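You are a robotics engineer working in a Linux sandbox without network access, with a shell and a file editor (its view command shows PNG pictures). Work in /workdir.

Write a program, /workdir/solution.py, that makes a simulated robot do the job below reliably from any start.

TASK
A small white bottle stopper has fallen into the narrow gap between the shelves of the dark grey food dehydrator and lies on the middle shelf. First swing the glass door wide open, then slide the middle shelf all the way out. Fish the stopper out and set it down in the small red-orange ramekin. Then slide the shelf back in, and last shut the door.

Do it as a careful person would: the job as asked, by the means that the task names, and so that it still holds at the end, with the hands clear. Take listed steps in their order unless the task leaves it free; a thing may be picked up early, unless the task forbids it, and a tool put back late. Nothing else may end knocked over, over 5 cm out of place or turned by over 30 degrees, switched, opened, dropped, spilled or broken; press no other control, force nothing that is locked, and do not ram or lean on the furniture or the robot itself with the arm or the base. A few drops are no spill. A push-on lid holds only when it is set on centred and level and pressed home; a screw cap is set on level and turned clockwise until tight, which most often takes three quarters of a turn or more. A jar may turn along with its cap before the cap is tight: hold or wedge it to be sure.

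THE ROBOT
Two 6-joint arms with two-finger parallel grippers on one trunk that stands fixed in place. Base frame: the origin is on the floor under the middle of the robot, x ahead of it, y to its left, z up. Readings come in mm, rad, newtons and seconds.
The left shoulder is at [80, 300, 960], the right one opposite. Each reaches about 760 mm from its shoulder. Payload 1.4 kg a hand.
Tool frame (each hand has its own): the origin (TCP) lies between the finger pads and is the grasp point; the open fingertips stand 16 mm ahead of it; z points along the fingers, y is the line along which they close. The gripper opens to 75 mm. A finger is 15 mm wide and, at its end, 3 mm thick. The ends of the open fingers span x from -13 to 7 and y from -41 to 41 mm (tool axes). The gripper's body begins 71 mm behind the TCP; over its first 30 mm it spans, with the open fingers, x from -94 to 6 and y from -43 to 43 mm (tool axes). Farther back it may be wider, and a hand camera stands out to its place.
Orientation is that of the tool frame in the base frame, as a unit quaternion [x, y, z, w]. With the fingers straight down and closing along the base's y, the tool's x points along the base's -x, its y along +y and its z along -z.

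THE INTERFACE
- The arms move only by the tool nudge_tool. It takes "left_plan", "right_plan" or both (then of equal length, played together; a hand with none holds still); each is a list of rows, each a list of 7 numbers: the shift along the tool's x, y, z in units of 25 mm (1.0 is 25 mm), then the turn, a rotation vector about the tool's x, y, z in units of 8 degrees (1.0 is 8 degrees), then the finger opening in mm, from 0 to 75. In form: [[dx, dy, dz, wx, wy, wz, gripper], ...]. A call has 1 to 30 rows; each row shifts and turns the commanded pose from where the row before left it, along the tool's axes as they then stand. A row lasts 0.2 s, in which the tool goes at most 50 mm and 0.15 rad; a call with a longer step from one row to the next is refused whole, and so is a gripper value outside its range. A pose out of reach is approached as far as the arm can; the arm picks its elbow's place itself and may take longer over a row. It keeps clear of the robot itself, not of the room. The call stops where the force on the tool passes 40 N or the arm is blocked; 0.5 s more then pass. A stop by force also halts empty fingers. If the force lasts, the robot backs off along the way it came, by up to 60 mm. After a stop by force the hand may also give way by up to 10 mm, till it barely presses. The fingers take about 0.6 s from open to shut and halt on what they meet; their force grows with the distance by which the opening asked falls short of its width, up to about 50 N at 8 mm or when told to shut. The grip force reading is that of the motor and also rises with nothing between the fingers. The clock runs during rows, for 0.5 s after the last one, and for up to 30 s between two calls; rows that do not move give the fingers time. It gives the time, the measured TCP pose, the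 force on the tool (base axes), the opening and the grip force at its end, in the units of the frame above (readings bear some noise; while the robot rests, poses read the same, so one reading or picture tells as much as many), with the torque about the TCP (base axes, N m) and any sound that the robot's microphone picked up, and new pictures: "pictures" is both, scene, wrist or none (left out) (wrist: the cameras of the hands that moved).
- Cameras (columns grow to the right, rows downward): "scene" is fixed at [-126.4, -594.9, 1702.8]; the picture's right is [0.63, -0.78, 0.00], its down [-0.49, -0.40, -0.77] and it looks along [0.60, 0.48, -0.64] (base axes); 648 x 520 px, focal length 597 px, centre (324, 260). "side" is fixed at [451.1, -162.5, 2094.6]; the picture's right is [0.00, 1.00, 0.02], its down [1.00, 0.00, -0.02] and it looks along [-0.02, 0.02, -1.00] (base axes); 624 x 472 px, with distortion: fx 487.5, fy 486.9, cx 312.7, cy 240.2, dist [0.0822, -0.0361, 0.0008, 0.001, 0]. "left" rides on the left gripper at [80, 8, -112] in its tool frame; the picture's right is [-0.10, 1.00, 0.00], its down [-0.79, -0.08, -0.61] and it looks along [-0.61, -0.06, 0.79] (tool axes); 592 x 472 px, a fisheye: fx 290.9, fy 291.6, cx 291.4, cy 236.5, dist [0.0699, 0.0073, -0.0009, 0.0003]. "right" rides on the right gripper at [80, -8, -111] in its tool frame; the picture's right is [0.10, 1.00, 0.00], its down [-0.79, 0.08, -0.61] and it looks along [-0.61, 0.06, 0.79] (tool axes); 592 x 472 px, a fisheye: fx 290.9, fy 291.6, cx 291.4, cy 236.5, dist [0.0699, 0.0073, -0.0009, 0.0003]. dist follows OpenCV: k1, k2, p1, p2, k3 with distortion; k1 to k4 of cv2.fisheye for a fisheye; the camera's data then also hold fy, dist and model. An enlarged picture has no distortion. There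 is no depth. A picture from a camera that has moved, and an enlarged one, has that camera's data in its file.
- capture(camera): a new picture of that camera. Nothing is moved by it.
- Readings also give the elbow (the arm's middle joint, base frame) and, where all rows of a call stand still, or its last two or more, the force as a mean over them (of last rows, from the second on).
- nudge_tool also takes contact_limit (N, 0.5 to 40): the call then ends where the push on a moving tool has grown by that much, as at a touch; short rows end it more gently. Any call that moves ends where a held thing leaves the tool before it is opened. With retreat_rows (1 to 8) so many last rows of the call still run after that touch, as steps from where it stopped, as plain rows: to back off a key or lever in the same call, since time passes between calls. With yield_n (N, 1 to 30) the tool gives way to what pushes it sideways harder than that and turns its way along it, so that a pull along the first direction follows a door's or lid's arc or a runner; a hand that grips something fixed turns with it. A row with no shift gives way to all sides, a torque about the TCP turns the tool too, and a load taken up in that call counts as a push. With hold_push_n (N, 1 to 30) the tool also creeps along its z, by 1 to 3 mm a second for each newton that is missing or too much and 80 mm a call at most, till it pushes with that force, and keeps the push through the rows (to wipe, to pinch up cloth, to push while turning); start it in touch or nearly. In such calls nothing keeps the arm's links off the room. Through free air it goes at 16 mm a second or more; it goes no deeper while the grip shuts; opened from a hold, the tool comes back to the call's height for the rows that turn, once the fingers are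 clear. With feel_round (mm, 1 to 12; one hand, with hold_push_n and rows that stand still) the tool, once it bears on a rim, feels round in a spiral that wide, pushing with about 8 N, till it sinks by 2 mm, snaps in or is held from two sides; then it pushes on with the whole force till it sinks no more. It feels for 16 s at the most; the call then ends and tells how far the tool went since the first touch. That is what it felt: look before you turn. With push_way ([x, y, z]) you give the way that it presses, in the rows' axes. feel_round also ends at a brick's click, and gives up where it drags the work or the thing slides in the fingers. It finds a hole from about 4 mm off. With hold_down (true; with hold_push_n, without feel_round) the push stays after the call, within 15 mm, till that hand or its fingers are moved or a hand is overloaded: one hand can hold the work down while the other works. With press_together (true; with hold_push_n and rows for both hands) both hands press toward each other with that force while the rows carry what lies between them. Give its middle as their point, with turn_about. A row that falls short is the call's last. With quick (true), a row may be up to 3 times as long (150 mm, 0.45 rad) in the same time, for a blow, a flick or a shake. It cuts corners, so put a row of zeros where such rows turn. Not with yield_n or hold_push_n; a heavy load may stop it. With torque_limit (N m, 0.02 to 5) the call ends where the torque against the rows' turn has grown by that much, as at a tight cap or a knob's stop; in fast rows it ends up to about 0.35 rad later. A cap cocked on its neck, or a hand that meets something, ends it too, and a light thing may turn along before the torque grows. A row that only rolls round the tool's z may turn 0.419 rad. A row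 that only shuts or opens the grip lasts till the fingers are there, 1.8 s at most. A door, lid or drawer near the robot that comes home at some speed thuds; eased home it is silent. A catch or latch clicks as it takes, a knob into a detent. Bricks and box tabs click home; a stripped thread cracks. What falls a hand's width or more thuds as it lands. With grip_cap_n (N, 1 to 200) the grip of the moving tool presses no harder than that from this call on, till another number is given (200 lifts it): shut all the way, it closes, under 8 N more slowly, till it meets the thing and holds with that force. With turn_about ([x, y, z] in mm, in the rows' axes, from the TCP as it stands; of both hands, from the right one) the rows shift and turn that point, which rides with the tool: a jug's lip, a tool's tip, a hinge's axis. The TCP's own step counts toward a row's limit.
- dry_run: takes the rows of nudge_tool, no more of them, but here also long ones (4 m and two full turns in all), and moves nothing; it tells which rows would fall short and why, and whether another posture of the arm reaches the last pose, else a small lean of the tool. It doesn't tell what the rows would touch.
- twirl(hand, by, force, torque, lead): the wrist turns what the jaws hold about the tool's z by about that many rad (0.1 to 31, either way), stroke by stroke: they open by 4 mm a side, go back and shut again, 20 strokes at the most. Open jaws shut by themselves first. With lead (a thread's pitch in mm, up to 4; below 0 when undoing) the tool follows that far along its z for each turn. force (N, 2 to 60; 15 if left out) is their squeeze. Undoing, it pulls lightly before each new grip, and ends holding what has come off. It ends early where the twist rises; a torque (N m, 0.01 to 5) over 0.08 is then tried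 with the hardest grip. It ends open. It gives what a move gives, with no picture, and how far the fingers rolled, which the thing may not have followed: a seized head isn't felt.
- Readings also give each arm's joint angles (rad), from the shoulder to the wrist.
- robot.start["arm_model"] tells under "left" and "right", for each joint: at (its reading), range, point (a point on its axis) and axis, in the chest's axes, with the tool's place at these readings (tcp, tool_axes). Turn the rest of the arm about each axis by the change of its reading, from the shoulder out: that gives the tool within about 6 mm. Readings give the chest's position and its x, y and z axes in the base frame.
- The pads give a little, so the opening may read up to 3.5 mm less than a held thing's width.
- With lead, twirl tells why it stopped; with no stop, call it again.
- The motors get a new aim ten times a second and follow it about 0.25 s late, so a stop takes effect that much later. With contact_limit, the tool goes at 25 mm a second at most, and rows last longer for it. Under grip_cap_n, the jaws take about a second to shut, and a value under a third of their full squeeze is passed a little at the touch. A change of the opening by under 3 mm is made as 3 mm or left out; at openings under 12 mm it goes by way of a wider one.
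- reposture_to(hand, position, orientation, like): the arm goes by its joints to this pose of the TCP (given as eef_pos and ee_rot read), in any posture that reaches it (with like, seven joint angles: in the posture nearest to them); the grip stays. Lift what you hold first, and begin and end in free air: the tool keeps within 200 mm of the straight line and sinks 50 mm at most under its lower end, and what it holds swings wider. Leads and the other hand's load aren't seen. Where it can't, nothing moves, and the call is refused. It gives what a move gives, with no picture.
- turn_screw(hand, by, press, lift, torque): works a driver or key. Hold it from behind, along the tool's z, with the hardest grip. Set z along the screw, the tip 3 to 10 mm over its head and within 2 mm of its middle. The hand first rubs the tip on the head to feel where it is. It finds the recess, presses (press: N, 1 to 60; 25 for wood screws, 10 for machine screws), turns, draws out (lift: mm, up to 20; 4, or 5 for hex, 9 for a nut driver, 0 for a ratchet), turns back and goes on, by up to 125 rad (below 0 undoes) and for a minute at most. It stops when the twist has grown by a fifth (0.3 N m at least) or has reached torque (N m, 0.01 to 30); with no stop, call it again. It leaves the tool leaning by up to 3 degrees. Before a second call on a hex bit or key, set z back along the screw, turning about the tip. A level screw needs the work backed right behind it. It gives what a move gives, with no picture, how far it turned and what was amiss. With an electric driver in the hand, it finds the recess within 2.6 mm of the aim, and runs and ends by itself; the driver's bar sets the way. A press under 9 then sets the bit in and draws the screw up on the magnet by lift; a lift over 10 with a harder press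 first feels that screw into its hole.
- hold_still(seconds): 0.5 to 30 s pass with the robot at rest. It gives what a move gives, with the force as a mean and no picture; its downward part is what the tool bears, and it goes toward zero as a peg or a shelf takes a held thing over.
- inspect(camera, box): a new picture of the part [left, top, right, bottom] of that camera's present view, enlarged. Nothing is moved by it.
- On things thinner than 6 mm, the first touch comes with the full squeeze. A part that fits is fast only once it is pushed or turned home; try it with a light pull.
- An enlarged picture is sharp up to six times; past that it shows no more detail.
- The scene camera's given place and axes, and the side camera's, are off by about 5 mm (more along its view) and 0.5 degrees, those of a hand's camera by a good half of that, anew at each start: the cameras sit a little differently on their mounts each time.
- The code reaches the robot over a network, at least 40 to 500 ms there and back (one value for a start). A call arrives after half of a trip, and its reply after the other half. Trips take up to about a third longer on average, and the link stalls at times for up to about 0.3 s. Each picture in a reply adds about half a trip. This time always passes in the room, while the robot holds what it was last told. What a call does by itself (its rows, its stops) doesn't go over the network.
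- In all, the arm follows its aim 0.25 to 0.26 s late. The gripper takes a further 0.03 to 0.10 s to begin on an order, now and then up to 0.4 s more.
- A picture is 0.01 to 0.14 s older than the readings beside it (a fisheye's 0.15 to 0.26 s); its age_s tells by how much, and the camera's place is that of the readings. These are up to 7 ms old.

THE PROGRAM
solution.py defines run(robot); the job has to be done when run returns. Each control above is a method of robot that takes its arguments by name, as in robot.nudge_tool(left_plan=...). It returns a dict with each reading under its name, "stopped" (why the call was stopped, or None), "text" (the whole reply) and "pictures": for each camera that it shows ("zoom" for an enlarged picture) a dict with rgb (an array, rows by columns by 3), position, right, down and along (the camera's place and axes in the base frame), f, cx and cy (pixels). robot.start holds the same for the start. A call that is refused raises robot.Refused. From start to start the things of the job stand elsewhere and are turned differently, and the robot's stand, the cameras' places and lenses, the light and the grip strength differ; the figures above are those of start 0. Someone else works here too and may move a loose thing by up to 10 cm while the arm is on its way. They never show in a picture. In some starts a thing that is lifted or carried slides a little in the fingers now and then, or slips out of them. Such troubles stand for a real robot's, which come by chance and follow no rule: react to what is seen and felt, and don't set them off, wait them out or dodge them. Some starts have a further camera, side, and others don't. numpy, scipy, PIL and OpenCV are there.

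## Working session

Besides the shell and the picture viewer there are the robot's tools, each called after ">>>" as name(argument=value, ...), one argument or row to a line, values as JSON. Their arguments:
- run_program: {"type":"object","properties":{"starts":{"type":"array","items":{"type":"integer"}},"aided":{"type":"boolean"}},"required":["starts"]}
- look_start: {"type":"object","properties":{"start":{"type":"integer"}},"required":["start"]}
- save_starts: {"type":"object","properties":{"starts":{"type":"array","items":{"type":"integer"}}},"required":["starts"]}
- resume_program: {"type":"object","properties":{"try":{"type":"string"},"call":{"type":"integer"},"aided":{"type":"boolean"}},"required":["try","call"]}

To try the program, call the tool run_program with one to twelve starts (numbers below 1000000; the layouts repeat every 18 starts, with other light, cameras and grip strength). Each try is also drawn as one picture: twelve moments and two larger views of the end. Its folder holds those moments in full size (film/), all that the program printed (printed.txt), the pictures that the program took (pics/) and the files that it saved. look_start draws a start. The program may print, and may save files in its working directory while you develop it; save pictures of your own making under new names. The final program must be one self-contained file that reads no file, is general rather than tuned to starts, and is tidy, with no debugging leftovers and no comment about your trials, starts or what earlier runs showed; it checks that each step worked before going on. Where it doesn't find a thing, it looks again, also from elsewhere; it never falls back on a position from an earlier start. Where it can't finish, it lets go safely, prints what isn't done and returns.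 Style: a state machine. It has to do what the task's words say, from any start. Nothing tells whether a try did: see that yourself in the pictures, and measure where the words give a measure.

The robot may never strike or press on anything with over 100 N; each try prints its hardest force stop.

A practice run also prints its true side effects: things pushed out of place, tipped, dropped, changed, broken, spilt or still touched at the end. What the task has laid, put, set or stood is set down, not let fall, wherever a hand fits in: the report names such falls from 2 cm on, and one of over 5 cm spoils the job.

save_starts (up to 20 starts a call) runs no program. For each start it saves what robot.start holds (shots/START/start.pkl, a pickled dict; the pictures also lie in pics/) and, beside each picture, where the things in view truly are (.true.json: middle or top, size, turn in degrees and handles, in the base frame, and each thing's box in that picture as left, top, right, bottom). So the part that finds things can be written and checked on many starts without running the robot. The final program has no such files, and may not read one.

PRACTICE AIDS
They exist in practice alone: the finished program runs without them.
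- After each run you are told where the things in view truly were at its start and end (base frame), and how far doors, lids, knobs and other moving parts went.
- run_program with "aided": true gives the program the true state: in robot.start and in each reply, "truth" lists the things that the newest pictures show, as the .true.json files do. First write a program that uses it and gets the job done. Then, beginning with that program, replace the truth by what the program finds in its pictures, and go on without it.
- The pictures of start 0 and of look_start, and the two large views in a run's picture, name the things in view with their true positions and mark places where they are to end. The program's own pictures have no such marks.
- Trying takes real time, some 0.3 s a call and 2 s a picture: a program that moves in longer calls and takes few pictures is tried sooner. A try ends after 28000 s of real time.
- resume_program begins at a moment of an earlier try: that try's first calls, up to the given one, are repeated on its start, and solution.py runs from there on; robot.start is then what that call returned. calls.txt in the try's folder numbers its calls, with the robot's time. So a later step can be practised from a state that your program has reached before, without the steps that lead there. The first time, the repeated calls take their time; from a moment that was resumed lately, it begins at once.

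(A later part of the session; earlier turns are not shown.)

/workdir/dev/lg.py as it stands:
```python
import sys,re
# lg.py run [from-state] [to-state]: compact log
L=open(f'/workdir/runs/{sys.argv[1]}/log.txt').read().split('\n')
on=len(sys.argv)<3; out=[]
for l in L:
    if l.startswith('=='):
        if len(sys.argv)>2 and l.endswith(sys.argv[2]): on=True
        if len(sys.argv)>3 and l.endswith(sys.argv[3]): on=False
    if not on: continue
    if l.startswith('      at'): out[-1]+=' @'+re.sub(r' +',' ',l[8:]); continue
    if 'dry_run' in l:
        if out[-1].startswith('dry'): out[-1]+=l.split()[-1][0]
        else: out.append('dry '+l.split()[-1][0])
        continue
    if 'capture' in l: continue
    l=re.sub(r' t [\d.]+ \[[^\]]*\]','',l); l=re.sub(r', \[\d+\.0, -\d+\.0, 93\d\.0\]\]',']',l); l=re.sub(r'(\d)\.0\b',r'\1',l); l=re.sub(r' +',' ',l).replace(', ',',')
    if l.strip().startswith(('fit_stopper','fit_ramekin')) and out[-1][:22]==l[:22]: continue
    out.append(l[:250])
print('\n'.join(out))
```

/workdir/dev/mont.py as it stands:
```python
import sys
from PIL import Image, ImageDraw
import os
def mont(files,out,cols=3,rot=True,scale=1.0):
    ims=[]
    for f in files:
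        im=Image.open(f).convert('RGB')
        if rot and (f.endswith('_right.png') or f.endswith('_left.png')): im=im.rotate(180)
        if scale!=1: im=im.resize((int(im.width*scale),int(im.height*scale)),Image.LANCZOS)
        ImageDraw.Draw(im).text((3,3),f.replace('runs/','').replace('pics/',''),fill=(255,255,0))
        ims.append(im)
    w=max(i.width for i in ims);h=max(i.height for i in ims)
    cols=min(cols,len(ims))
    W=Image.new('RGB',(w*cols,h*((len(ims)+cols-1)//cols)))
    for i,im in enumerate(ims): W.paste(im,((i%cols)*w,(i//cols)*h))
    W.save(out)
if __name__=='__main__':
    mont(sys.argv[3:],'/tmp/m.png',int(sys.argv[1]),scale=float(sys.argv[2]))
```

>>> run_program(
  starts=[1,2,3,5,6,7,8,9],
  aided=true,
)

```text
start 1: the program ran to its end; ended at 227 s after 134 calls; force stops 0; side effects: none; picture: runs/016_start1/film.png
truly, at the start (base frame, mm): dehydrator door middle [586.0, -24.0, 1034.0], turned to 0.0 degrees (shut 0.0, open 110.0); middle drying tray middle [711.0, -20.0, 1024.0], slid to 0.0 (shut 0.0, open 180.0); bottle stopper middle [647.0, -20.0, 1038.0], turned 90.0 degrees; ramekin middle [785.0, -424.0, 935.0], turned 97.0 degrees; apple ring middle [506.0, -326.0, 928.0], turned -90.0 degrees; apple ring middle [506.0, -254.0, 928.0], turned -90.0 degrees; blue fruit board middle [542.0, -290.0, 919.0], turned -90.0 degrees; apple ring middle [578.0, -326.0, 928.0], turned -90.0 degrees; apple ring middle [578.0, -254.0, 928.0], turned -90.0 degrees; linen chest top drawer middle [607.0, 296.0, 768.0], slid to 0.0 (shut 0.0, open 400.0); bowl cabinet drawer middle [608.0, -221.0, 769.0], slid to 0.0 (shut 0.0, open 400.0); popcorn bowl middle [642.0, 310.0, 960.0], turned -90.0 degrees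; smoothie glass middle [480.0, 630.0, 979.0], turned 90.0 degrees; linen chest second drawer middle [607.0, 296.0, 603.0], slid to -0.0 (shut 0.0, open 400.0); strawberry middle [-19.0, -594.0, 934.0], turned 46.0 degrees
truly, at the end (base frame, mm): dehydrator door middle [586.0, -24.0, 1034.0], turned to -0.0 degrees (shut 0.0, open 110.0); middle drying tray middle [711.0, -20.0, 1024.0], slid to 0.1 (shut 0.0, open 180.0); bottle stopper middle [781.0, -422.0, 933.0], turned 48.0 degrees; ramekin middle [785.0, -424.0, 935.0], turned 97.0 degrees; apple ring middle [506.0, -254.0, 928.0], turned -90.0 degrees; apple ring middle [506.0, -326.0, 928.0], turned -90.0 degrees; blue fruit board middle [542.0, -290.0, 919.0], turned -90.0 degrees; apple ring middle [578.0, -254.0, 928.0], turned -90.0 degrees; apple ring middle [578.0, -326.0, 928.0], turned -90.0 degrees; dehydrator power key middle [589.0, 30.0, 1171.0], slid to -0.0 (shut 0.0, open 3.0); top drying tray middle [711.0, -20.0, 1084.0], slid to 0.0 (shut 0.0, open 180.0); bottom drying tray middle [711.0, -20.0, 964.0], slid to 0.0 (shut 0.0, open 180.0); bowl cabinet drawer middle [608.0, -221.0, 769.0], slid to 0.0 (shut 0.0, open 400.0); smoothie glass middle [480.0, 630.0, 979.0], turned 90.0 degrees; food dehydrator middle [742.0, -20.0, 1056.0], turned -90.0 degrees; popcorn bowl middle [642.0, 310.0, 960.0], turned -90.0 degrees
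truly, parts that move: dehydrator door turns from 0 (shut) to 110 (open) degrees: 0 at the start, 0 to 110 on the way, -0 at the end; middle drying tray slides from 0 (shut) to 180 (open) mm: 0 at the start, 0 to 180 on the way, 0.1 at the end; linen chest top drawer slides from 0 (shut) to 400 (open) mm: 0 at the start, 0 to 0 on the way, 0 at the end; bowl cabinet drawer slides from 0 (shut) to 400 (open) mm: 0 at the start, 0 to 0 on the way, 0 at the end; linen chest second drawer slides from 0 (shut) to 400 (open) mm: -0 at the start, -0 to -0 on the way, -0 at the end; dehydrator power key slides from 0 (shut) to 3 (open) mm: -0 at the start, -0 to -0 on the way, -0 at the end; top drying tray slides from 0 (shut) to 180 (open) mm: 0 at the start, 0 to 0 on the way, 0 at the end; bottom drying tray slides from 0 (shut) to 180 (open) mm: 0 at the start, 0 to 0 on the way, 0 at the end
done

start 2: the program ran to its end; ended at 204 s after 137 calls; force stops 0; side effects: none; picture: runs/016_start2/film.png
truly, at the start (base frame, mm): dehydrator door middle [586.0, -24.0, 1034.0], turned to 0.0 degrees (shut 0.0, open 110.0); middle drying tray middle [711.0, -20.0, 1024.0], slid to 0.0 (shut 0.0, open 180.0); bottle stopper middle [647.0, -20.0, 1038.0], turned 90.0 degrees; ramekin middle [796.0, -313.0, 935.0], turned -113.0 degrees; apple ring middle [506.0, -326.0, 928.0], turned -90.0 degrees; apple ring middle [506.0, -254.0, 928.0], turned -90.0 degrees; blue fruit board middle [542.0, -290.0, 919.0], turned -90.0 degrees; apple ring middle [578.0, -326.0, 928.0], turned -90.0 degrees; apple ring middle [578.0, -254.0, 928.0], turned -90.0 degrees; linen chest top drawer middle [607.0, 296.0, 768.0], slid to 0.0 (shut 0.0, open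 400.0); bowl cabinet drawer middle [608.0, -221.0, 769.0], slid to 0.0 (shut 0.0, open 400.0); popcorn bowl middle [642.0, 310.0, 960.0], turned -90.0 degrees; smoothie glass middle [480.0, 630.0, 979.0], turned 90.0 degrees; linen chest second drawer middle [607.0, 296.0, 603.0], slid to -0.0 (shut 0.0, open 400.0)
truly, at the end (base frame, mm): dehydrator door middle [586.0, -24.0, 1034.0], turned to -0.0 degrees (shut 0.0, open 110.0); middle drying tray middle [711.0, -20.0, 1024.0], slid to 0.0 (shut 0.0, open 180.0); bottle stopper middle [804.0, -315.0, 933.0], turned 72.0 degrees; ramekin middle [796.0, -313.0, 935.0], turned -114.0 degrees; apple ring middle [506.0, -254.0, 928.0], turned -90.0 degrees; apple ring middle [506.0, -326.0, 928.0], turned -90.0 degrees; blue fruit board middle [542.0, -290.0, 919.0], turned -90.0 degrees; apple ring middle [578.0, -254.0, 928.0], turned -90.0 degrees; apple ring middle [578.0, -326.0, 928.0], turned -90.0 degrees; dehydrator power key middle [589.0, 30.0, 1171.0], slid to -0.0 (shut 0.0, open 3.0); top drying tray middle [711.0, -20.0, 1084.0], slid to 0.0 (shut 0.0, open 180.0); bottom drying tray middle [711.0, -20.0, 964.0], slid to 0.0 (shut 0.0, open 180.0); smoothie glass middle [480.0, 630.0, 979.0], turned 90.0 degrees; bowl cabinet drawer middle [608.0, -221.0, 769.0], slid to 0.0 (shut 0.0, open 400.0); food dehydrator middle [742.0, -20.0, 1056.0], turned -90.0 degrees; popcorn bowl middle [642.0, 310.0, 960.0], turned -90.0 degrees
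truly, parts that move: dehydrator door turns from 0 (shut) to 110 (open) degrees: 0 at the start, 0 to 109.2 on the way, -0 at the end; middle drying tray slides from 0 (shut) to 180 (open) mm: 0 at the start, 0 to 180 on the way, 0 at the end; linen chest top drawer slides from 0 (shut) to 400 (open) mm: 0 at the start, 0 to 0 on the way, 0 at the end; bowl cabinet drawer slides from 0 (shut) to 400 (open) mm: 0 at the start, 0 to 0 on the way, 0 at the end; linen chest second drawer slides from 0 (shut) to 400 (open) mm: -0 at the start, -0 to -0 on the way, -0 at the end; dehydrator power key slides from 0 (shut) to 3 (open) mm: -0 at the start, -0 to -0 on the way, -0 at the end; top drying tray slides from 0 (shut) to 180 (open) mm: 0 at the start, 0 to 0 on the way, 0 at the end; bottom drying tray slides from 0 (shut) to 180 (open) mm: 0 at the start, 0 to 0 on the way, 0 at the end
done

start 3: the program ran to its end; ended at 128 s after 86 calls; force stops 0; side effects: bottle stopper is still touched; picture: runs/016_start3/film.png
truly, at the start (base frame, mm): dehydrator door middle [636.0, -74.0, 1034.0], turned to 0.0 degrees (shut 0.0, open 110.0); middle drying tray middle [761.0, -70.0, 1024.0], slid to 0.0 (shut 0.0, open 180.0); bottle stopper middle [697.0, -70.0, 1038.0], turned 90.0 degrees; ramekin middle [767.0, -318.0, 935.0], turned 177.0 degrees; apple ring middle [556.0, -304.0, 928.0], turned -90.0 degrees; apple ring middle [556.0, -376.0, 928.0], turned -90.0 degrees; blue fruit board middle [592.0, -340.0, 919.0], turned -90.0 degrees; apple ring middle [628.0, -304.0, 928.0], turned -90.0 degrees; apple ring middle [628.0, -376.0, 928.0], turned -90.0 degrees; bowl cabinet drawer middle [658.0, -271.0, 769.0], slid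 to 0.0 (shut 0.0, open 400.0); linen chest top drawer middle [657.0, 246.0, 768.0], slid to 0.0 (shut 0.0, open 400.0); popcorn bowl middle [692.0, 260.0, 960.0], turned -90.0 degrees; smoothie glass middle [530.0, 580.0, 979.0], turned 90.0 degrees; linen chest second drawer middle [657.0, 246.0, 603.0], slid to -0.0 (shut 0.0, open 400.0); frother start key middle [730.0, 540.0, 938.0], slid to -0.0 (shut 0.0, open 3.0); popper power key middle [816.0, 260.0, 974.0], slid to -0.0 (shut 0.0, open 3.0)
truly, at the end (base frame, mm): dehydrator door middle [495.0, 131.0, 1034.0], turned to 110.0 degrees (shut 0.0, open 110.0); middle drying tray middle [581.0, -70.0, 1024.0], slid to 179.6 (shut 0.0, open 180.0); bottle stopper middle [696.0, -315.0, 1030.0], turned 56.0 degrees; ramekin middle [767.0, -318.0, 935.0], turned 178.0 degrees; apple ring middle [628.0, -304.0, 928.0], turned -90.0 degrees; apple ring middle [628.0, -376.0, 928.0], turned -90.0 degrees; blue fruit board middle [592.0, -340.0, 919.0], turned -90.0 degrees; apple ring middle [556.0, -304.0, 928.0], turned -90.0 degrees; apple ring middle [556.0, -376.0, 928.0], turned -90.0 degrees; top drying tray middle [761.0, -70.0, 1084.0], slid to 0.0 (shut 0.0, open 180.0); bottom drying tray middle [761.0, -70.0, 964.0], slid to 0.0 (shut 0.0, open 180.0); bowl cabinet drawer middle [658.0, -271.0, 769.0], slid to 0.0 (shut 0.0, open 400.0); food dehydrator middle [792.0, -70.0, 1056.0], turned -90.0 degrees; dehydrator power key middle [639.0, -20.0, 1171.0], slid to -0.0 (shut 0.0, open 3.0); smoothie glass middle [530.0, 580.0, 979.0], turned 90.0 degrees; food dehydrator cord middle [1008.0, -215.0, 942.0]
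truly, parts that move: dehydrator door turns from 0 (shut) to 110 (open) degrees: 0 at the start, 0 to 110 on the way, 110 at the end; middle drying tray slides from 0 (shut) to 180 (open) mm: 0 at the start, 0 to 180 on the way, 179.6 at the end; bowl cabinet drawer slides from 0 (shut) to 400 (open) mm: 0 at the start, 0 to 0 on the way, 0 at the end; linen chest top drawer slides from 0 (shut) to 400 (open) mm: 0 at the start, 0 to 0 on the way, 0 at the end; linen chest second drawer slides from 0 (shut) to 400 (open) mm: -0 at the start, -0 to -0 on the way, -0 at the end; frother start key slides from 0 (shut) to 3 (open) mm: -0 at the start, -0 to -0 on the way, -0 at the end; popper power key slides from 0 (shut) to 3 (open) mm: -0 at the start, -0 to -0 on the way, -0 at the end; dehydrator power key slides from 0 (shut) to 3 (open) mm: -0 at the start, -0 to -0 on the way, -0 at the end
State.PLACE the ramekin isn't to be seen

start 5: the program ran to its end; ended at 188 s after 147 calls; force stops 1, the hardest at 40 N; side effects: none; picture: runs/016_start5/film.png
truly, at the start (base frame, mm): dehydrator door middle [636.0, -24.0, 1034.0], turned to 0.0 degrees (shut 0.0, open 110.0); middle drying tray middle [761.0, -20.0, 1024.0], slid to 0.0 (shut 0.0, open 180.0); bottle stopper middle [697.0, -20.0, 1038.0], turned 90.0 degrees; ramekin middle [823.0, -312.0, 935.0], turned 63.0 degrees; apple ring middle [556.0, -326.0, 928.0], turned -90.0 degrees; apple ring middle [556.0, -254.0, 928.0], turned -90.0 degrees; blue fruit board middle [592.0, -290.0, 919.0], turned -90.0 degrees; apple ring middle [628.0, -326.0, 928.0], turned -90.0 degrees; apple ring middle [628.0, -254.0, 928.0], turned -90.0 degrees; linen chest top drawer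 middle [657.0, 296.0, 768.0], slid to 0.0 (shut 0.0, open 400.0); bowl cabinet drawer middle [658.0, -221.0, 769.0], slid to 0.0 (shut 0.0, open 400.0); popcorn bowl middle [692.0, 310.0, 960.0], turned -90.0 degrees; smoothie glass middle [530.0, 630.0, 979.0], turned 90.0 degrees; linen chest second drawer middle [657.0, 296.0, 603.0], slid to -0.0 (shut 0.0, open 400.0); kernel measuring cup middle [792.0, 170.0, 942.0], turned -90.0 degrees; popper power key middle [816.0, 310.0, 974.0], slid to -0.0 (shut 0.0, open 3.0)
truly, at the end (base frame, mm): dehydrator door middle [495.0, 181.0, 1034.0], turned to 110.0 degrees (shut 0.0, open 110.0); middle drying tray middle [760.0, -20.0, 1024.0], slid to 0.6 (shut 0.0, open 180.0); bottle stopper middle [827.0, -309.0, 933.0], turned 95.0 degrees; ramekin middle [823.0, -312.0, 935.0], turned 63.0 degrees; dehydrator power key middle [639.0, 30.0, 1171.0], slid to -0.0 (shut 0.0, open 3.0); apple ring middle [556.0, -254.0, 928.0], turned -90.0 degrees; top drying tray middle [761.0, -20.0, 1084.0], slid to 0.0 (shut 0.0, open 180.0); apple ring middle [628.0, -254.0, 928.0], turned -90.0 degrees; blue fruit board middle [592.0, -290.0, 919.0], turned -90.0 degrees; bottom drying tray middle [761.0, -20.0, 964.0], slid to 0.0 (shut 0.0, open 180.0); apple ring middle [556.0, -326.0, 928.0], turned -90.0 degrees; food dehydrator middle [792.0, -20.0, 1056.0], turned -90.0 degrees; apple ring middle [628.0, -326.0, 928.0], turned -90.0 degrees; smoothie glass middle [530.0, 630.0, 979.0], turned 90.0 degrees; bowl cabinet drawer middle [658.0, -221.0, 769.0], slid to 0.0 (shut 0.0, open 400.0); kernel measuring cup middle [792.0, 170.0, 942.0], turned -90.0 degrees
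truly, parts that move: dehydrator door turns from 0 (shut) to 110 (open) degrees: 0 at the start, 0 to 110 on the way, 110 at the end; middle drying tray slides from 0 (shut) to 180 (open) mm: 0 at the start, 0 to 180 on the way, 0.6 at the end; linen chest top drawer slides from 0 (shut) to 400 (open) mm: 0 at the start, 0 to 0 on the way, 0 at the end; bowl cabinet drawer slides from 0 (shut) to 400 (open) mm: 0 at the start, 0 to 0 on the way, 0 at the end; linen chest second drawer slides from 0 (shut) to 400 (open) mm: -0 at the start, -0 to -0 on the way, -0 at the end; popper power key slides from 0 (shut) to 3 (open) mm: -0 at the start, -0 to -0 on the way, -0 at the end; dehydrator power key slides from 0 (shut) to 3 (open) mm: -0 at the start, -0 to -0 on the way, -0 at the end; stand mixer beater turns from 0 (shut) to 180 (open) degrees: 0 at the start, 0 to 0 on the way, 0 at the end
gave up State.PUSH_SHELF

start 6: the program ran to its end; ended at 189 s after 128 calls; force stops 1, the hardest at 40 N; side effects: none; picture: runs/016_start6/film.png
truly, at the start (base frame, mm): dehydrator door middle [586.0, -24.0, 1034.0], turned to 0.0 degrees (shut 0.0, open 110.0); middle drying tray middle [711.0, -20.0, 1024.0], slid to 0.0 (shut 0.0, open 180.0); bottle stopper middle [647.0, -20.0, 1038.0], turned 90.0 degrees; ramekin middle [762.0, -275.0, 935.0], turned -159.0 degrees; apple ring middle [506.0, -326.0, 928.0], turned -90.0 degrees; apple ring middle [506.0, -254.0, 928.0], turned -90.0 degrees; blue fruit board middle [542.0, -290.0, 919.0], turned -90.0 degrees; apple ring middle [578.0, -326.0, 928.0], turned -90.0 degrees; apple ring middle [578.0, -254.0, 928.0], turned -90.0 degrees; linen chest top drawer middle [607.0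, 296.0, 768.0], slid to 0.0 (shut 0.0, open 400.0); bowl cabinet drawer middle [608.0, -221.0, 769.0], slid to 0.0 (shut 0.0, open 400.0); popcorn bowl middle [642.0, 310.0, 960.0], turned -90.0 degrees; smoothie glass middle [480.0, 630.0, 979.0], turned 90.0 degrees; linen chest second drawer middle [607.0, 296.0, 603.0], slid to -0.0 (shut 0.0, open 400.0)
truly, at the end (base frame, mm): dehydrator door middle [586.0, -24.0, 1034.0], turned to -0.0 degrees (shut 0.0, open 110.0); middle drying tray middle [711.0, -20.0, 1024.0], slid to 0.2 (shut 0.0, open 180.0); bottle stopper middle [754.0, -279.0, 933.0], turned 153.0 degrees; ramekin middle [762.0, -275.0, 935.0], turned -159.0 degrees; apple ring middle [506.0, -254.0, 928.0], turned -90.0 degrees; apple ring middle [506.0, -326.0, 928.0], turned -90.0 degrees; blue fruit board middle [542.0, -290.0, 919.0], turned -90.0 degrees; apple ring middle [578.0, -254.0, 928.0], turned -90.0 degrees; apple ring middle [578.0, -326.0, 928.0], turned -90.0 degrees; dehydrator power key middle [589.0, 30.0, 1171.0], slid to -0.0 (shut 0.0, open 3.0); top drying tray middle [711.0, -20.0, 1084.0], slid to 0.0 (shut 0.0, open 180.0); smoothie glass middle [480.0, 630.0, 979.0], turned 90.0 degrees; bottom drying tray middle [711.0, -20.0, 964.0], slid to 0.0 (shut 0.0, open 180.0); bowl cabinet drawer middle [608.0, -221.0, 769.0], slid to 0.0 (shut 0.0, open 400.0); food dehydrator middle [742.0, -20.0, 1056.0], turned -90.0 degrees; popcorn bowl middle [642.0, 310.0, 960.0], turned -90.0 degrees
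truly, parts that move: dehydrator door turns from 0 (shut) to 110 (open) degrees: 0 at the start, 0 to 110 on the way, -0 at the end; middle drying tray slides from 0 (shut) to 180 (open) mm: 0 at the start, 0 to 180 on the way, 0.2 at the end; linen chest top drawer slides from 0 (shut) to 400 (open) mm: 0 at the start, 0 to 0 on the way, 0 at the end; bowl cabinet drawer slides from 0 (shut) to 400 (open) mm: 0 at the start, 0 to 0 on the way, 0 at the end; linen chest second drawer slides from 0 (shut) to 400 (open) mm: -0 at the start, -0 to -0 on the way, -0 at the end; dehydrator power key slides from 0 (shut) to 3 (open) mm: -0 at the start, -0 to -0 on the way, -0 at the end; stand mixer beater turns from 0 (shut) to 180 (open) degrees: 0 at the start, 0 to 0 on the way, 0 at the end; top drying tray slides from 0 (shut) to 180 (open) mm: 0 at the start, 0 to 0 on the way, 0 at the end
done

start 7: the program ran to its end; ended at 203 s after 142 calls; force stops 0; side effects: none; picture: runs/016_start7/film.png
truly, at the start (base frame, mm): dehydrator door middle [586.0, -24.0, 1034.0], turned to 0.0 degrees (shut 0.0, open 110.0); middle drying tray middle [711.0, -20.0, 1024.0], slid to 0.0 (shut 0.0, open 180.0); bottle stopper middle [647.0, -20.0, 1038.0], turned 90.0 degrees; ramekin middle [718.0, -327.0, 935.0], turned -136.0 degrees; apple ring middle [506.0, -326.0, 928.0], turned -90.0 degrees; apple ring middle [506.0, -254.0, 928.0], turned -90.0 degrees; blue fruit board middle [542.0, -290.0, 919.0], turned -90.0 degrees; apple ring middle [578.0, -326.0, 928.0], turned -90.0 degrees; apple ring middle [578.0, -254.0, 928.0], turned -90.0 degrees; linen chest top drawer middle [607.0, 296.0, 768.0], slid to 0.0 (shut 0.0, open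 400.0); bowl cabinet drawer middle [608.0, -221.0, 769.0], slid to 0.0 (shut 0.0, open 400.0); popcorn bowl middle [642.0, 310.0, 960.0], turned -90.0 degrees; smoothie glass middle [480.0, 630.0, 979.0], turned 90.0 degrees; linen chest second drawer middle [607.0, 296.0, 603.0], slid to -0.0 (shut 0.0, open 400.0)
truly, at the end (base frame, mm): dehydrator door middle [586.0, -24.0, 1034.0], turned to 0.0 degrees (shut 0.0, open 110.0); middle drying tray middle [710.0, -20.0, 1024.0], slid to 0.5 (shut 0.0, open 180.0); bottle stopper middle [730.0, -330.0, 933.0], turned 44.0 degrees; ramekin middle [724.0, -328.0, 935.0], turned -136.0 degrees; apple ring middle [506.0, -254.0, 928.0], turned -90.0 degrees; apple ring middle [506.0, -326.0, 928.0], turned -90.0 degrees; blue fruit board middle [542.0, -290.0, 919.0], turned -90.0 degrees; apple ring middle [578.0, -254.0, 928.0], turned -90.0 degrees; apple ring middle [578.0, -326.0, 928.0], turned -90.0 degrees; dehydrator power key middle [589.0, 30.0, 1171.0], slid to -0.0 (shut 0.0, open 3.0); top drying tray middle [711.0, -20.0, 1084.0], slid to 0.0 (shut 0.0, open 180.0); bottom drying tray middle [711.0, -20.0, 964.0], slid to 0.0 (shut 0.0, open 180.0); bowl cabinet drawer middle [608.0, -221.0, 769.0], slid to 0.0 (shut 0.0, open 400.0); smoothie glass middle [480.0, 630.0, 979.0], turned 90.0 degrees; food dehydrator middle [742.0, -20.0, 1056.0], turned -90.0 degrees; popcorn bowl middle [642.0, 310.0, 960.0], turned -90.0 degrees
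truly, parts that move: dehydrator door turns from 0 (shut) to 110 (open) degrees: 0 at the start, 0 to 110 on the way, 0 at the end; middle drying tray slides from 0 (shut) to 180 (open) mm: 0 at the start, 0 to 180 on the way, 0.5 at the end; linen chest top drawer slides from 0 (shut) to 400 (open) mm: 0 at the start, 0 to 0 on the way, 0 at the end; bowl cabinet drawer slides from 0 (shut) to 400 (open) mm: 0 at the start, 0 to 0 on the way, 0 at the end; linen chest second drawer slides from 0 (shut) to 400 (open) mm: -0 at the start, -0 to -0 on the way, -0 at the end; dehydrator power key slides from 0 (shut) to 3 (open) mm: -0 at the start, -0 to -0 on the way, -0 at the end; top drying tray slides from 0 (shut) to 180 (open) mm: 0 at the start, 0 to 0 on the way, 0 at the end; bottom drying tray slides from 0 (shut) to 180 (open) mm: 0 at the start, 0 to 0 on the way, 0 at the end
done

start 8: the program ran to its end; ended at 205 s after 130 calls; force stops 0; side effects: none; picture: runs/016_start8/film.png
truly, at the start (base frame, mm): dehydrator door middle [586.0, -24.0, 1034.0], turned to 0.0 degrees (shut 0.0, open 110.0); middle drying tray middle [711.0, -20.0, 1024.0], slid to 0.0 (shut 0.0, open 180.0); bottle stopper middle [647.0, -20.0, 1038.0], turned 90.0 degrees; ramekin middle [785.0, -376.0, 935.0], turned -54.0 degrees; apple ring middle [506.0, -326.0, 928.0], turned -90.0 degrees; apple ring middle [506.0, -254.0, 928.0], turned -90.0 degrees; blue fruit board middle [542.0, -290.0, 919.0], turned -90.0 degrees; apple ring middle [578.0, -326.0, 928.0], turned -90.0 degrees; apple ring middle [578.0, -254.0, 928.0], turned -90.0 degrees; linen chest top drawer middle [607.0, 296.0, 768.0], slid to 0.0 (shut 0.0, open 400.0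); bowl cabinet drawer middle [608.0, -221.0, 769.0], slid to 0.0 (shut 0.0, open 400.0); popcorn bowl middle [642.0, 310.0, 960.0], turned -90.0 degrees; smoothie glass middle [480.0, 630.0, 979.0], turned 90.0 degrees; linen chest second drawer middle [607.0, 296.0, 603.0], slid to -0.0 (shut 0.0, open 400.0); strawberry middle [-19.0, -594.0, 934.0], turned 46.0 degrees
truly, at the end (base frame, mm): dehydrator door middle [586.0, -24.0, 1034.0], turned to -0.0 degrees (shut 0.0, open 110.0); middle drying tray middle [711.0, -20.0, 1024.0], slid to 0.0 (shut 0.0, open 180.0); bottle stopper middle [788.0, -368.0, 933.0], turned -111.0 degrees; ramekin middle [785.0, -376.0, 935.0], turned -54.0 degrees; apple ring middle [506.0, -254.0, 928.0], turned -90.0 degrees; apple ring middle [506.0, -326.0, 928.0], turned -90.0 degrees; blue fruit board middle [542.0, -290.0, 919.0], turned -90.0 degrees; apple ring middle [578.0, -254.0, 928.0], turned -90.0 degrees; apple ring middle [578.0, -326.0, 928.0], turned -90.0 degrees; dehydrator power key middle [589.0, 30.0, 1171.0], slid to -0.0 (shut 0.0, open 3.0); top drying tray middle [711.0, -20.0, 1084.0], slid to 0.0 (shut 0.0, open 180.0); bottom drying tray middle [711.0, -20.0, 964.0], slid to 0.0 (shut 0.0, open 180.0); bowl cabinet drawer middle [608.0, -221.0, 769.0], slid to 0.0 (shut 0.0, open 400.0); smoothie glass middle [480.0, 630.0, 979.0], turned 90.0 degrees; food dehydrator middle [742.0, -20.0, 1056.0], turned -90.0 degrees; popcorn bowl middle [642.0, 310.0, 960.0], turned -90.0 degrees
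truly, parts that move: dehydrator door turns from 0 (shut) to 110 (open) degrees: 0 at the start, 0 to 110 on the way, -0 at the end; middle drying tray slides from 0 (shut) to 180 (open) mm: 0 at the start, 0 to 180 on the way, 0 at the end; linen chest top drawer slides from 0 (shut) to 400 (open) mm: 0 at the start, 0 to 0 on the way, 0 at the end; bowl cabinet drawer slides from 0 (shut) to 400 (open) mm: 0 at the start, 0 to 0 on the way, 0 at the end; linen chest second drawer slides from 0 (shut) to 400 (open) mm: -0 at the start, -0 to -0 on the way, -0 at the end; dehydrator power key slides from 0 (shut) to 3 (open) mm: -0 at the start, -0 to -0 on the way, -0 at the end; bottom drying tray slides from 0 (shut) to 180 (open) mm: 0 at the start, 0 to 0 on the way, 0 at the end; top drying tray slides from 0 (shut) to 180 (open) mm: 0 at the start, 0 to 0 on the way, 0 at the end
done

start 9: the program ran to its end; ended at 192 s after 140 calls; force stops 1, the hardest at 40 N; side effects: none; picture: runs/016_start9/film.png
truly, at the start (base frame, mm): dehydrator door middle [586.0, -24.0, 1034.0], turned to 0.0 degrees (shut 0.0, open 110.0); middle drying tray middle [711.0, -20.0, 1024.0], slid to 0.0 (shut 0.0, open 180.0); bottle stopper middle [647.0, -20.0, 1038.0], turned 90.0 degrees; ramekin middle [793.0, -282.0, 935.0], turned 16.0 degrees; apple ring middle [506.0, -326.0, 928.0], turned -90.0 degrees; apple ring middle [506.0, -254.0, 928.0], turned -90.0 degrees; blue fruit board middle [542.0, -290.0, 919.0], turned -90.0 degrees; apple ring middle [578.0, -326.0, 928.0], turned -90.0 degrees; apple ring middle [578.0, -254.0, 928.0], turned -90.0 degrees; linen chest top drawer middle [607.0, 296.0, 768.0], slid to 0.0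 (shut 0.0, open 400.0); bowl cabinet drawer middle [608.0, -221.0, 769.0], slid to 0.0 (shut 0.0, open 400.0); popcorn bowl middle [642.0, 310.0, 960.0], turned -90.0 degrees; smoothie glass middle [480.0, 630.0, 979.0], turned 90.0 degrees; linen chest second drawer middle [607.0, 296.0, 603.0], slid to -0.0 (shut 0.0, open 400.0); berry bowl middle [-30.0, -600.0, 932.0], turned -180.0 degrees
truly, at the end (base frame, mm): dehydrator door middle [586.0, -24.0, 1034.0], turned to -0.0 degrees (shut 0.0, open 110.0); middle drying tray middle [711.0, -20.0, 1024.0], slid to 0.0 (shut 0.0, open 180.0); bottle stopper middle [790.0, -279.0, 933.0], turned 78.0 degrees; ramekin middle [793.0, -282.0, 935.0], turned 16.0 degrees; apple ring middle [506.0, -254.0, 928.0], turned -90.0 degrees; apple ring middle [506.0, -326.0, 928.0], turned -90.0 degrees; blue fruit board middle [542.0, -290.0, 919.0], turned -90.0 degrees; apple ring middle [578.0, -254.0, 928.0], turned -90.0 degrees; apple ring middle [578.0, -326.0, 928.0], turned -90.0 degrees; dehydrator power key middle [589.0, 30.0, 1171.0], slid to -0.0 (shut 0.0, open 3.0); top drying tray middle [711.0, -20.0, 1084.0], slid to 0.0 (shut 0.0, open 180.0); bottom drying tray middle [711.0, -20.0, 964.0], slid to 0.0 (shut 0.0, open 180.0); bowl cabinet drawer middle [608.0, -221.0, 769.0], slid to 0.0 (shut 0.0, open 400.0); smoothie glass middle [480.0, 630.0, 979.0], turned 90.0 degrees; food dehydrator middle [742.0, -20.0, 1056.0], turned -90.0 degrees; popcorn bowl middle [642.0, 310.0, 960.0], turned -90.0 degrees
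truly, parts that move: dehydrator door turns from 0 (shut) to 110 (open) degrees: 0 at the start, 0 to 110 on the way, -0 at the end; middle drying tray slides from 0 (shut) to 180 (open) mm: 0 at the start, 0 to 180 on the way, 0 at the end; linen chest top drawer slides from 0 (shut) to 400 (open) mm: 0 at the start, 0 to 0 on the way, 0 at the end; bowl cabinet drawer slides from 0 (shut) to 400 (open) mm: 0 at the start, 0 to 0 on the way, 0 at the end; linen chest second drawer slides from 0 (shut) to 400 (open) mm: -0 at the start, -0 to -0 on the way, -0 at the end; dehydrator power key slides from 0 (shut) to 3 (open) mm: -0 at the start, -0 to -0 on the way, -0 at the end; top drying tray slides from 0 (shut) to 180 (open) mm: 0 at the start, 0 to 0 on the way, 0 at the end; bottom drying tray slides from 0 (shut) to 180 (open) mm: 0 at the start, 0 to 0 on the way, 0 at the end
done
```

```bash
cd /workdir; grep -H -B3 "STOP" runs/016_*/log.txt | grep -v "dry_run\|      at" | sed 's/runs.016_//; s/log.txt//' | cut -c1-230; grep -H RELEASE runs/016_*/log.txt | cut -c10-; grep -H -o "heard: [a-z ,]*" runs/016_*/log.txt | cut -c10-; python3 dev/lg.py 016_start3 PLACE; python3 dev/lg.py 016_start5 PUSH_SHELF | cut -c1-150
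```

```text
start5/-119 r 2 t 147.4 [646.8, -15.4, 1032.7] F [-24.3, -10.3, 0.5] g 19.7 59.6 [110.0, -0.0, [827.0, -309.0, 933.0], 0, [823.0, -312.0, 935.0]] 
start5/-120 r 2 t 148.6 [645.6, -14.3, 1033.9] F [1.0, -0.2, -0.8] g 19.7 59.7 [110.0, 0.0, [827.0, -309.0, 933.0], 0, [823.0, -312.0, 935.0]] ['stopped in row 2 (right hand): the force on the tool passed its limit at 40 N (the re
--
start6/-103 r 2 t 139.7 [587.3, -18.0, 1043.5] F [-23.3, -11.0, 0.0] g 19.8 53.4 [110.0, -0.0, [754.0, -279.0, 933.0], 0, [762.0, -275.0, 935.0]] 
start6/-104 r 2 t 141.0 [586.3, -17.6, 1044.5] F [-1.5, -0.6, 0.0] g 19.8 52.9 [110.0, 0.0, [754.0, -279.0, 933.0], 0, [762.0, -275.0, 935.0]] ['stopped in row 2 (right hand): the force on the tool passed its limit at 40 N (the re
--
start8/-76 capture {'camera': 'right'} [110.0, 180.0, [777.0, -381.0, 986.0], 28, [785.0, -376.0, 935.0]]
start8/-       fit_ramekin [ 793.7 -396.9  915.4] [ 1.3  1.9  2.8 -3.5 -1.5 -0. ] q 0.71 [0.64, 0.69, 0.78]
start8/-77 r 6 t 117.8 [768.8, -385.0, 979.8] F [-4.0, 0.8, -0.7] g 14.8 20.2 [110.0, 180.0, [784.0, -382.0, 950.0], 27, [785.0, -376.0, 936.0]] ['stopped in row 6 (right hand): the arm was blocked (hand on something outside); the
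--
start9/-114 r 2 t 142.2 [607.4, -22.3, 1017.5] F [-23.5, -10.2, 0.5] g 19.8 53.2 [110.0, -0.0, [790.0, -279.0, 933.0], 0, [793.0, -282.0, 935.0]] 
start9/-115 r 2 t 143.4 [606.0, -22.6, 1018.4] F [-0.8, 0.2, 2.2] g 19.8 53.3 [110.0, 0.0, [790.0, -279.0, 933.0], 0, [793.0, -282.0, 935.0]] ['stopped in row 2 (right hand): the force on the tool passed its limit at 40 N (the rea
start1/log.txt:RELEASE [-26.4   5.9  58.4] [-26.    6.8  57.7] [-7.  0. 23.] [-11.9   3.5  22.9]
start2/log.txt:RELEASE [-19.6   5.8  56.8] [-19.5   6.2  60.6] [-5.  4. 24.] [-6.3  1.9 24.9]
start5/log.txt:RELEASE [-31.8   8.3  69.4] [-31.7   8.4  70.9] [-9.  2. 39.] [-16.    2.5  38.6]
start6/log.txt:RELEASE [-15.6   3.   54.7] [-16.    2.8  56.1] [-1. -1. 21.] [-3.6  0.8 21.6]
start7/log.txt:RELEASE [-10.5   0.8  40.5] [-11.5   0.9  37.8] [ 3. -1.  1.] [-1.7  0.1  1.4]
start8/log.txt:RELEASE [-21.4  -0.7  54.9] [-21.6  -0.8  75.4] [-4. -6. 42.] [-8.5  0.  40.8]
start9/log.txt:RELEASE [-29.2   2.5  60.9] [-27.6   2.3  61.7] [-9.  3. 33.] [-13.2  -0.1  27.7]
start1/log.txt:heard: click
start2/log.txt:heard: click
start6/log.txt:heard: click
start7/log.txt:heard: click
start8/log.txt:heard: click
start9/log.txt:heard: click
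== State.PLACE
66 r 8 F [5.1,0.2,3.5] g 14.8 19.9 [110,179.6,[513,-292,1070],5]  @ [ 513.8 -294.8 1083.9] lag [2.1 1.5 2.6] 
dry o
68 r 2 F [-2.6,1,-1.2] g 14.8 20.2 [110,179.6,[542,-318,1056],5]  @ [ 544. -319.2 1069.9] lag [ 4.9 -0.2 1.6] 
 fit_ramekin [ 823.8 -320.6 909.6] [ 9.1 -3.7 -1.9 -0.7 4.4 -0. ] q 0.68 [0.63,0.66,0.78]
 fit_ramekin [ 820.5 -320.9 911. ] [ 46.5 -3.5 -16.6 -1. 4.2 -0. ] q 0.67 [0.6,0.67,0.77]
 fit_ramekin [ 793.8 -318.7 925.1] [ 60.6 -0.8 -18.7 -1. -1.5 -0. ] q 0.64 [0.52,0.63,0.86]
 fit_ramekin [ 834.8 -320.4 906. ] [-33.9 2.5 -5.5 -0.2 0.5 0. ] q 0.67 [0.59,0.71,0.71]
 fit_ramekin [ 829.5 -320. 908.1] [ 7. 2.8 -19.5 0.2 0.4 0. ] q 0.65 [0.58,0.72,0.67]
 fit_ramekin [ 743.2 -334.2 916.8] [-33.2 -11.5 -27. -1.2 2.1 -0. ] q 0.43 [0.24,0.5,0.57]
 find_ramekin [ 823.8 -320.6 909.6] 1.1s
 find_clutter 254 0.0s
dry o
72 r 6 F [-13.6,0.2,-6.3] g 14.8 20 [110,179.6,[720,-325,1013],14]  @ [ 720.1 -321. 1034.6] lag [3.7 3.2 0. ] 
 fit_ramekin [ 870.6 -310.8 907.6] [-25.1 27.8 -2. -0.6 0.8 0. ] q 0.51 [0.34,0.57,0.62]
 fit_ramekin [ 831.9 -313.4 914. ] [-32.7 23.7 -6. -0.4 -0.7 0. ] q 0.56 [0.44,0.55,0.69]
 fit_ramekin [ 822.2 -316.3 915.8] [-11.4 19.3 -14.5 1.6 -0.4 -0. ] q 0.54 [0.41,0.56,0.65]
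 fit_ramekin [ 789.6 -314. 919.8] [-4.1 -5.4 10.2 -0.6 -4.6 -0. ] q 0.73 [0.59,0.79,0.78]
 fit_ramekin [ 788.2 -313.5 920.8] [15.3 -3.4 0.8 -1. -2.9 0. ] q 0.70 [0.65,0.63,0.8]
 fit_ramekin [ 788.6 -313.5 920.7] [36.6 -1.8 -9.6 -1. -2.9 0. ] q 0.70 [0.64,0.64,0.8]
 find_ramekin [ 789.6 -314. 919.8] 1.3s
dry sssso
80 r 5 F [-12.6,-0.6,-3] g 14.8 19.8 [110,179.6,[758,-318,952],26]  @ [ 770.3 -312. 1010.9] lag [-0. 2.2 -9.1] 
 fit_ramekin [ 789.4 -318.1 932.3] [-0.2 -4.1 12.4 -1.3 1.3 -0. ] q 0.38 [0.27,0.36,0.51]
dry o
84 r 5 F [11.7,-0.1,4.2] g 14.8 19.2 [110,179.6,[708,-315,1079],20]  @ [ 687.8 -313.6 1029.2] lag [ 1.9 1.6 15.6] 
 fit_ramekin [ 708.8 -328.1 918.5] [ 15.2 -14.1 -1.3 -1. -1.7 0. ] q 0.42 [0.15,0.55,0.5]
 fit_ramekin [ 708. -316.3 925.3] [28.3 -2. -4. 0.4 0.8 0. ] q 0.34 [0.2,0.37,0.43]
 fit_ramekin [ 706.8 -316. 925.9] [ 41. -1.3 -12.6 0.9 1.8 0. ] q 0.35 [0.2,0.37,0.46]
 find_ramekin None 1.0s

== State.PUSH_SHELF
104 r 14 F [-3.6,-2.6,-4.2] g 26.7 0 [110,180,[827,-309,933],0]  @ [ 462. -65.2 1117.4] lag [ 0.5 1.5 -1. ] 
 fit_hand [ 0.3 -0.8 -0.8 0.3 0.2 0. 109.8 179.6] q 0.62 [0.58,0.77,0.55] 0.3s
107 r 15 F [1.8,-0.8,2.7] g 51.7 0 [110,180,[827,-309,933],0]  @ [ 418.4 -44. 1125.3] lag [-1.6 0.2 -6.1] 
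 fit_hand [ 2.5 -1.1 0.1 0.9 -0.5 0.7 109.8 179.6] q 0.68 [0.7,0.56,0.52] 0.4s
110 r 3 F [1.2,-0.7,4.5] g 51.7 0.1 [110,180,[827,-309,933],0]  @ [ 423.2 -40.5 1042. ] lag [-1.5 -1.5 -7.6] 
 fit_hand [ 0.2 -0.4 0.1 -0. -0.2 -0. 109.8 179.6] q 0.73 [0.77,0.68,0.51] 0.2s
113 r 5 F [-4.3,-2.6,0.6] g 51.7 0 [110,180,[827,-309,933],0]  @ [ 462.9 -26.4 1038.7] lag [ 1.2 -0.3 -4.3] 
114 r 1 F [-2.5,-1.2,2.1] g 51.7 0 [110,180,[827,-309,933],0]  @ [ 464.7 -26.6 1031.5] lag [ 0.6 -0.5 -1.4] 
115 r 1 F [-2.2,-1.7,0.8] g 19.6 60.2 [110,179.9,[827,-309,933],0]  @ [ 465.1 -26.4 1034.8] lag [ 0.2 -0.7 -4.7] 
116 r 18 F [-5.8,-2.7,0] g 19.7 59.8 [110,6.5,[827,-309,933],0]  @ [ 637.5 -28. 1035.3] lag [ 1.3 0.5 -5.2] 
117 r 2 F [-8.2,-3.6,1.5] g 19.6 59.9 [110,2.4,[827,-309,933],0]  @ [ 641.3 -27.5 1035.1] lag [ 2.5 -0. -5. ] 
118 r 2 F [-16.3,-7.2,1.1] g 19.6 60.3 [110,-0,[827,-309,933],0]  @ [ 644.6 -28.6 1034.8] lag [ 4.2 0.8 -4.6] 
119 r 2 F [-24.3,-10.3,0.5] g 19.7 59.6 [110,-0,[827,-309,933],0]  @ [ 644.8 -27.2 1034.7] lag [ 9. -0.3 -4.2] 
120 r 2 F [1,-0.2,-0.8] g 19.7 59.7 [110,0,[827,-309,933],0] ['stopped in row 2 (right hand): the force on the tool passed its limit at 40 N (the read
121 r 1 F [-12.3,-6,1.4] g 19.7 59.9 [110,-0,[827,-309,933],0]  @ [ 644.1 -26.6 1035.3] lag [4.5 0.5 0.6] 
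122 r 1 F [0.3,0,0] g 51.6 0 [110,0.2,[827,-309,933],0]  @ [ 643.8 -27.2 1035.6] lag [4.8 1.1 0.3] 
123 r 5 F [5.6,1.6,-0.5] g 51.6 0 [110,0.6,[827,-309,933],0]  @ [ 605.9 -42.5 1023.9] lag [-4.6 0. 10.5] 
124 r 18 F [-6.7,-3.9,-6.5] g 39.6 0.1 [110,0.6,[827,-309,933],0]  @ [ 463.2 -62.9 1116.2] lag [-0.6 -0.8 0.2] 
 fit_hand [ -3.2 2.3 0.1 -0.9 0.5 -1. 110. 3.4] q 0.74 [0.68,0.84,0.82] 0.3s
== State.PUSH_SHELF
127 r 14 F [-6.8,-3.3,-6] g 39.6 0.1 [110,0.6,[827,-309,933],0]  @ [ 463.1 -62.6 1116.4] lag [-0.5 -1.2 0. ] 
 fit_hand [ -0.1 -0.1 0.1 -0. 0.2 0. 110. 3.3] q 0.73 [0.67,0.84,0.81] 0.3s
130 r 15 F [-0.1,-1.6,1.2] g 51.6 0.1 [110,0.6,[827,-309,933],0]  @ [ 520.1 -70. 1054. ] lag [-0.7 -0.8 -3.3] 
 fit_hand [ 3.6 -1.2 0.4 1.2 -0.4 0.8 110. 3.3] q 0.75 [0.73,0,0.8] 0.4s
133 r 3 F [-6.2,-2.9,1.9] g 51.6 0.1 [110,0.6,[827,-309,933],0]  @ [ 596.6 -43. 1037.4] lag [ 1.4 0.6 -3. ] 
 fit_hand [ 0.4 -1.3 0.1 -0. 0.2 0. 110. 3.3] q 0.66 [0.65,0,0.71] 0.2s
136 r 5 F [-6.4,-2.4,0.6] g 51.6 0.2 [110,0.6,[827,-309,933],0]  @ [ 639.4 -27.6 1038. ] lag [ 0.9 0.4 -3.6] 
137 r 1 F [-4.5,-1.7,0.7] g 51.6 0.1 [110,0.6,[827,-309,933],0]  @ [ 640.6 -27.9 1032.9] lag [ 0.7 1.1 -2.1] 
138 r 1 F [-4.1,-2.1,0.1] g 19.7 59.8 [110,0.6,[827,-309,933],0]  @ [ 640.6 -27.4 1036.2] lag [ 0.7 0.6 -5.4] 
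139 r 1 F [-7.3,-4,1.3] g 19.7 59.7 [110,-0,[827,-309,933],0]  @ [ 641.7 -27.8 1036. ] lag [ 0.6 1. -5.2] 
140 r 2 F [-18.6,-6.9,-0.5] g 19.7 59.4 [110,-0,[827,-309,933],0]  @ [ 642.3 -28.3 1035.4] lag [ 5. 1.5 -4.6] 
141 r 2 F [-28.3,-13,1] g 19.8 59.9 [110,-0,[827,-309,933],0]  @ [ 642.7 -28.1 1034.9] lag [ 9.6 1.5 -3.8] 
142 r 1 F [-16.1,-7.2,-0.1] g 19.8 59.9 [110,-0,[827,-309,933],0]  @ [ 642.4 -28.1 1035.6] lag [ 5.3 -0. -0.7] 
143 r 1 F [-2.5,-0.1,0.3] g 51.8 0.3 [110,-0,[827,-309,933],0]  @ [ 641.6 -27.9 1036.2] lag [ 6.1 -0.2 -1.3] 
144 r 5 F [5.3,1.6,-2.3] g 51.8 0 [110,0.6,[827,-309,933],0]  @ [ 605.3 -43.8 1024.9] lag [-4. 1.3 9.5] 
145 r 18 F [-6.1,-4.3,-6.7] g 39.8 0.1 [110,0.6,[827,-309,933],0]  @ [ 463.2 -62.8 1117. ] lag [-0.6 -0.9 -0.6] 
 fit_hand [ -3.9 2.4 -0.8 -1.1 0.1 -0.8 110. 3.4] q 0.70 [0.65,0.84,0.73] 0.2s
== State.PUSH_SHELF
```

```bash
cd /workdir; grep -A60 "State.PLACE" runs/016_start3/log.txt | grep -v "fit_ramekin\|dry_run" | cut -c1-200; ls runs/016_start3/pics | grep png | tail -6; grep "^77 " runs/016_start8/log.txt; P=runs/016_start3/pics; python3 dev/mont.py 4 0.7 $(ls $P/*right.png | tail -4)
```

```text
== State.PLACE
66 r 8 t 108.5 [497.5, -295.4, 1100.0] F [5.1, 0.2, 3.5] g 14.8 19.9 [110.0, 179.6, [513.0, -292.0, 1070.0], 5, [767.0, -318.0, 935.0]] 
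      at [ 513.8 -294.8 1083.9] lag [2.1 1.5 2.6] 
68 r 2 t 110.1 [527.7, -319.8, 1086.0] F [-2.6, 1.0, -1.2] g 14.8 20.2 [110.0, 179.6, [542.0, -318.0, 1056.0], 5, [767.0, -318.0, 935.0]] 
      at [ 544.  -319.2 1069.9] lag [ 4.9 -0.2  1.6] 
70 capture {'camera': 'right'} [110.0, 179.6, [542.0, -319.0, 1056.0], 5, [767.0, -318.0, 935.0]]
    find_ramekin [ 823.8 -320.6  909.6] 1.1s
    find_clutter 254 0.0s
72 r 6 t 115.2 [703.8, -321.6, 1050.7] F [-13.6, 0.2, -6.3] g 14.8 20.0 [110.0, 179.6, [720.0, -325.0, 1013.0], 14, [767.0, -318.0, 935.0]] 
      at [ 720.1 -321.  1034.6] lag [3.7 3.2 0. ] 
74 capture {'camera': 'right'} [110.0, 179.6, [722.0, -325.0, 1019.0], 15, [767.0, -318.0, 935.0]]
    find_ramekin [ 789.6 -314.   919.8] 1.3s
80 r 5 t 122.1 [754.0, -312.6, 1027.0] F [-12.6, -0.6, -3.0] g 14.8 19.8 [110.0, 179.6, [758.0, -318.0, 952.0], 26, [767.0, -318.0, 935.0]] 
      at [ 770.3 -312.  1010.9] lag [-0.   2.2 -9.1] 
82 capture {'camera': 'right'} [110.0, 179.6, [754.0, -318.0, 959.0], 26, [767.0, -318.0, 935.0]]
84 r 5 t 126.2 [671.5, -314.2, 1045.3] F [11.7, -0.1, 4.2] g 14.8 19.2 [110.0, 179.6, [708.0, -315.0, 1079.0], 20, [767.0, -318.0, 935.0]] 
      at [ 687.8 -313.6 1029.2] lag [ 1.9  1.6 15.6] 
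86 capture {'camera': 'right'} [110.0, 179.6, [701.0, -315.0, 1045.0], 17, [767.0, -318.0, 935.0]]
    find_ramekin None 1.0s
064_right.png
070_right.png
086_right.png
091_right.png
100_right.png
104_right.png
77 r 6 t 117.8 [768.8, -385.0, 979.8] F [-4.0, 0.8, -0.7] g 14.8 20.2 [110.0, 180.0, [784.0, -382.0, 950.0], 27, [785.0, -376.0, 936.0]] ['stopped in row 6 (right hand): the arm was blocked (hand on something outside); the commanded pose is now the measured one']
```

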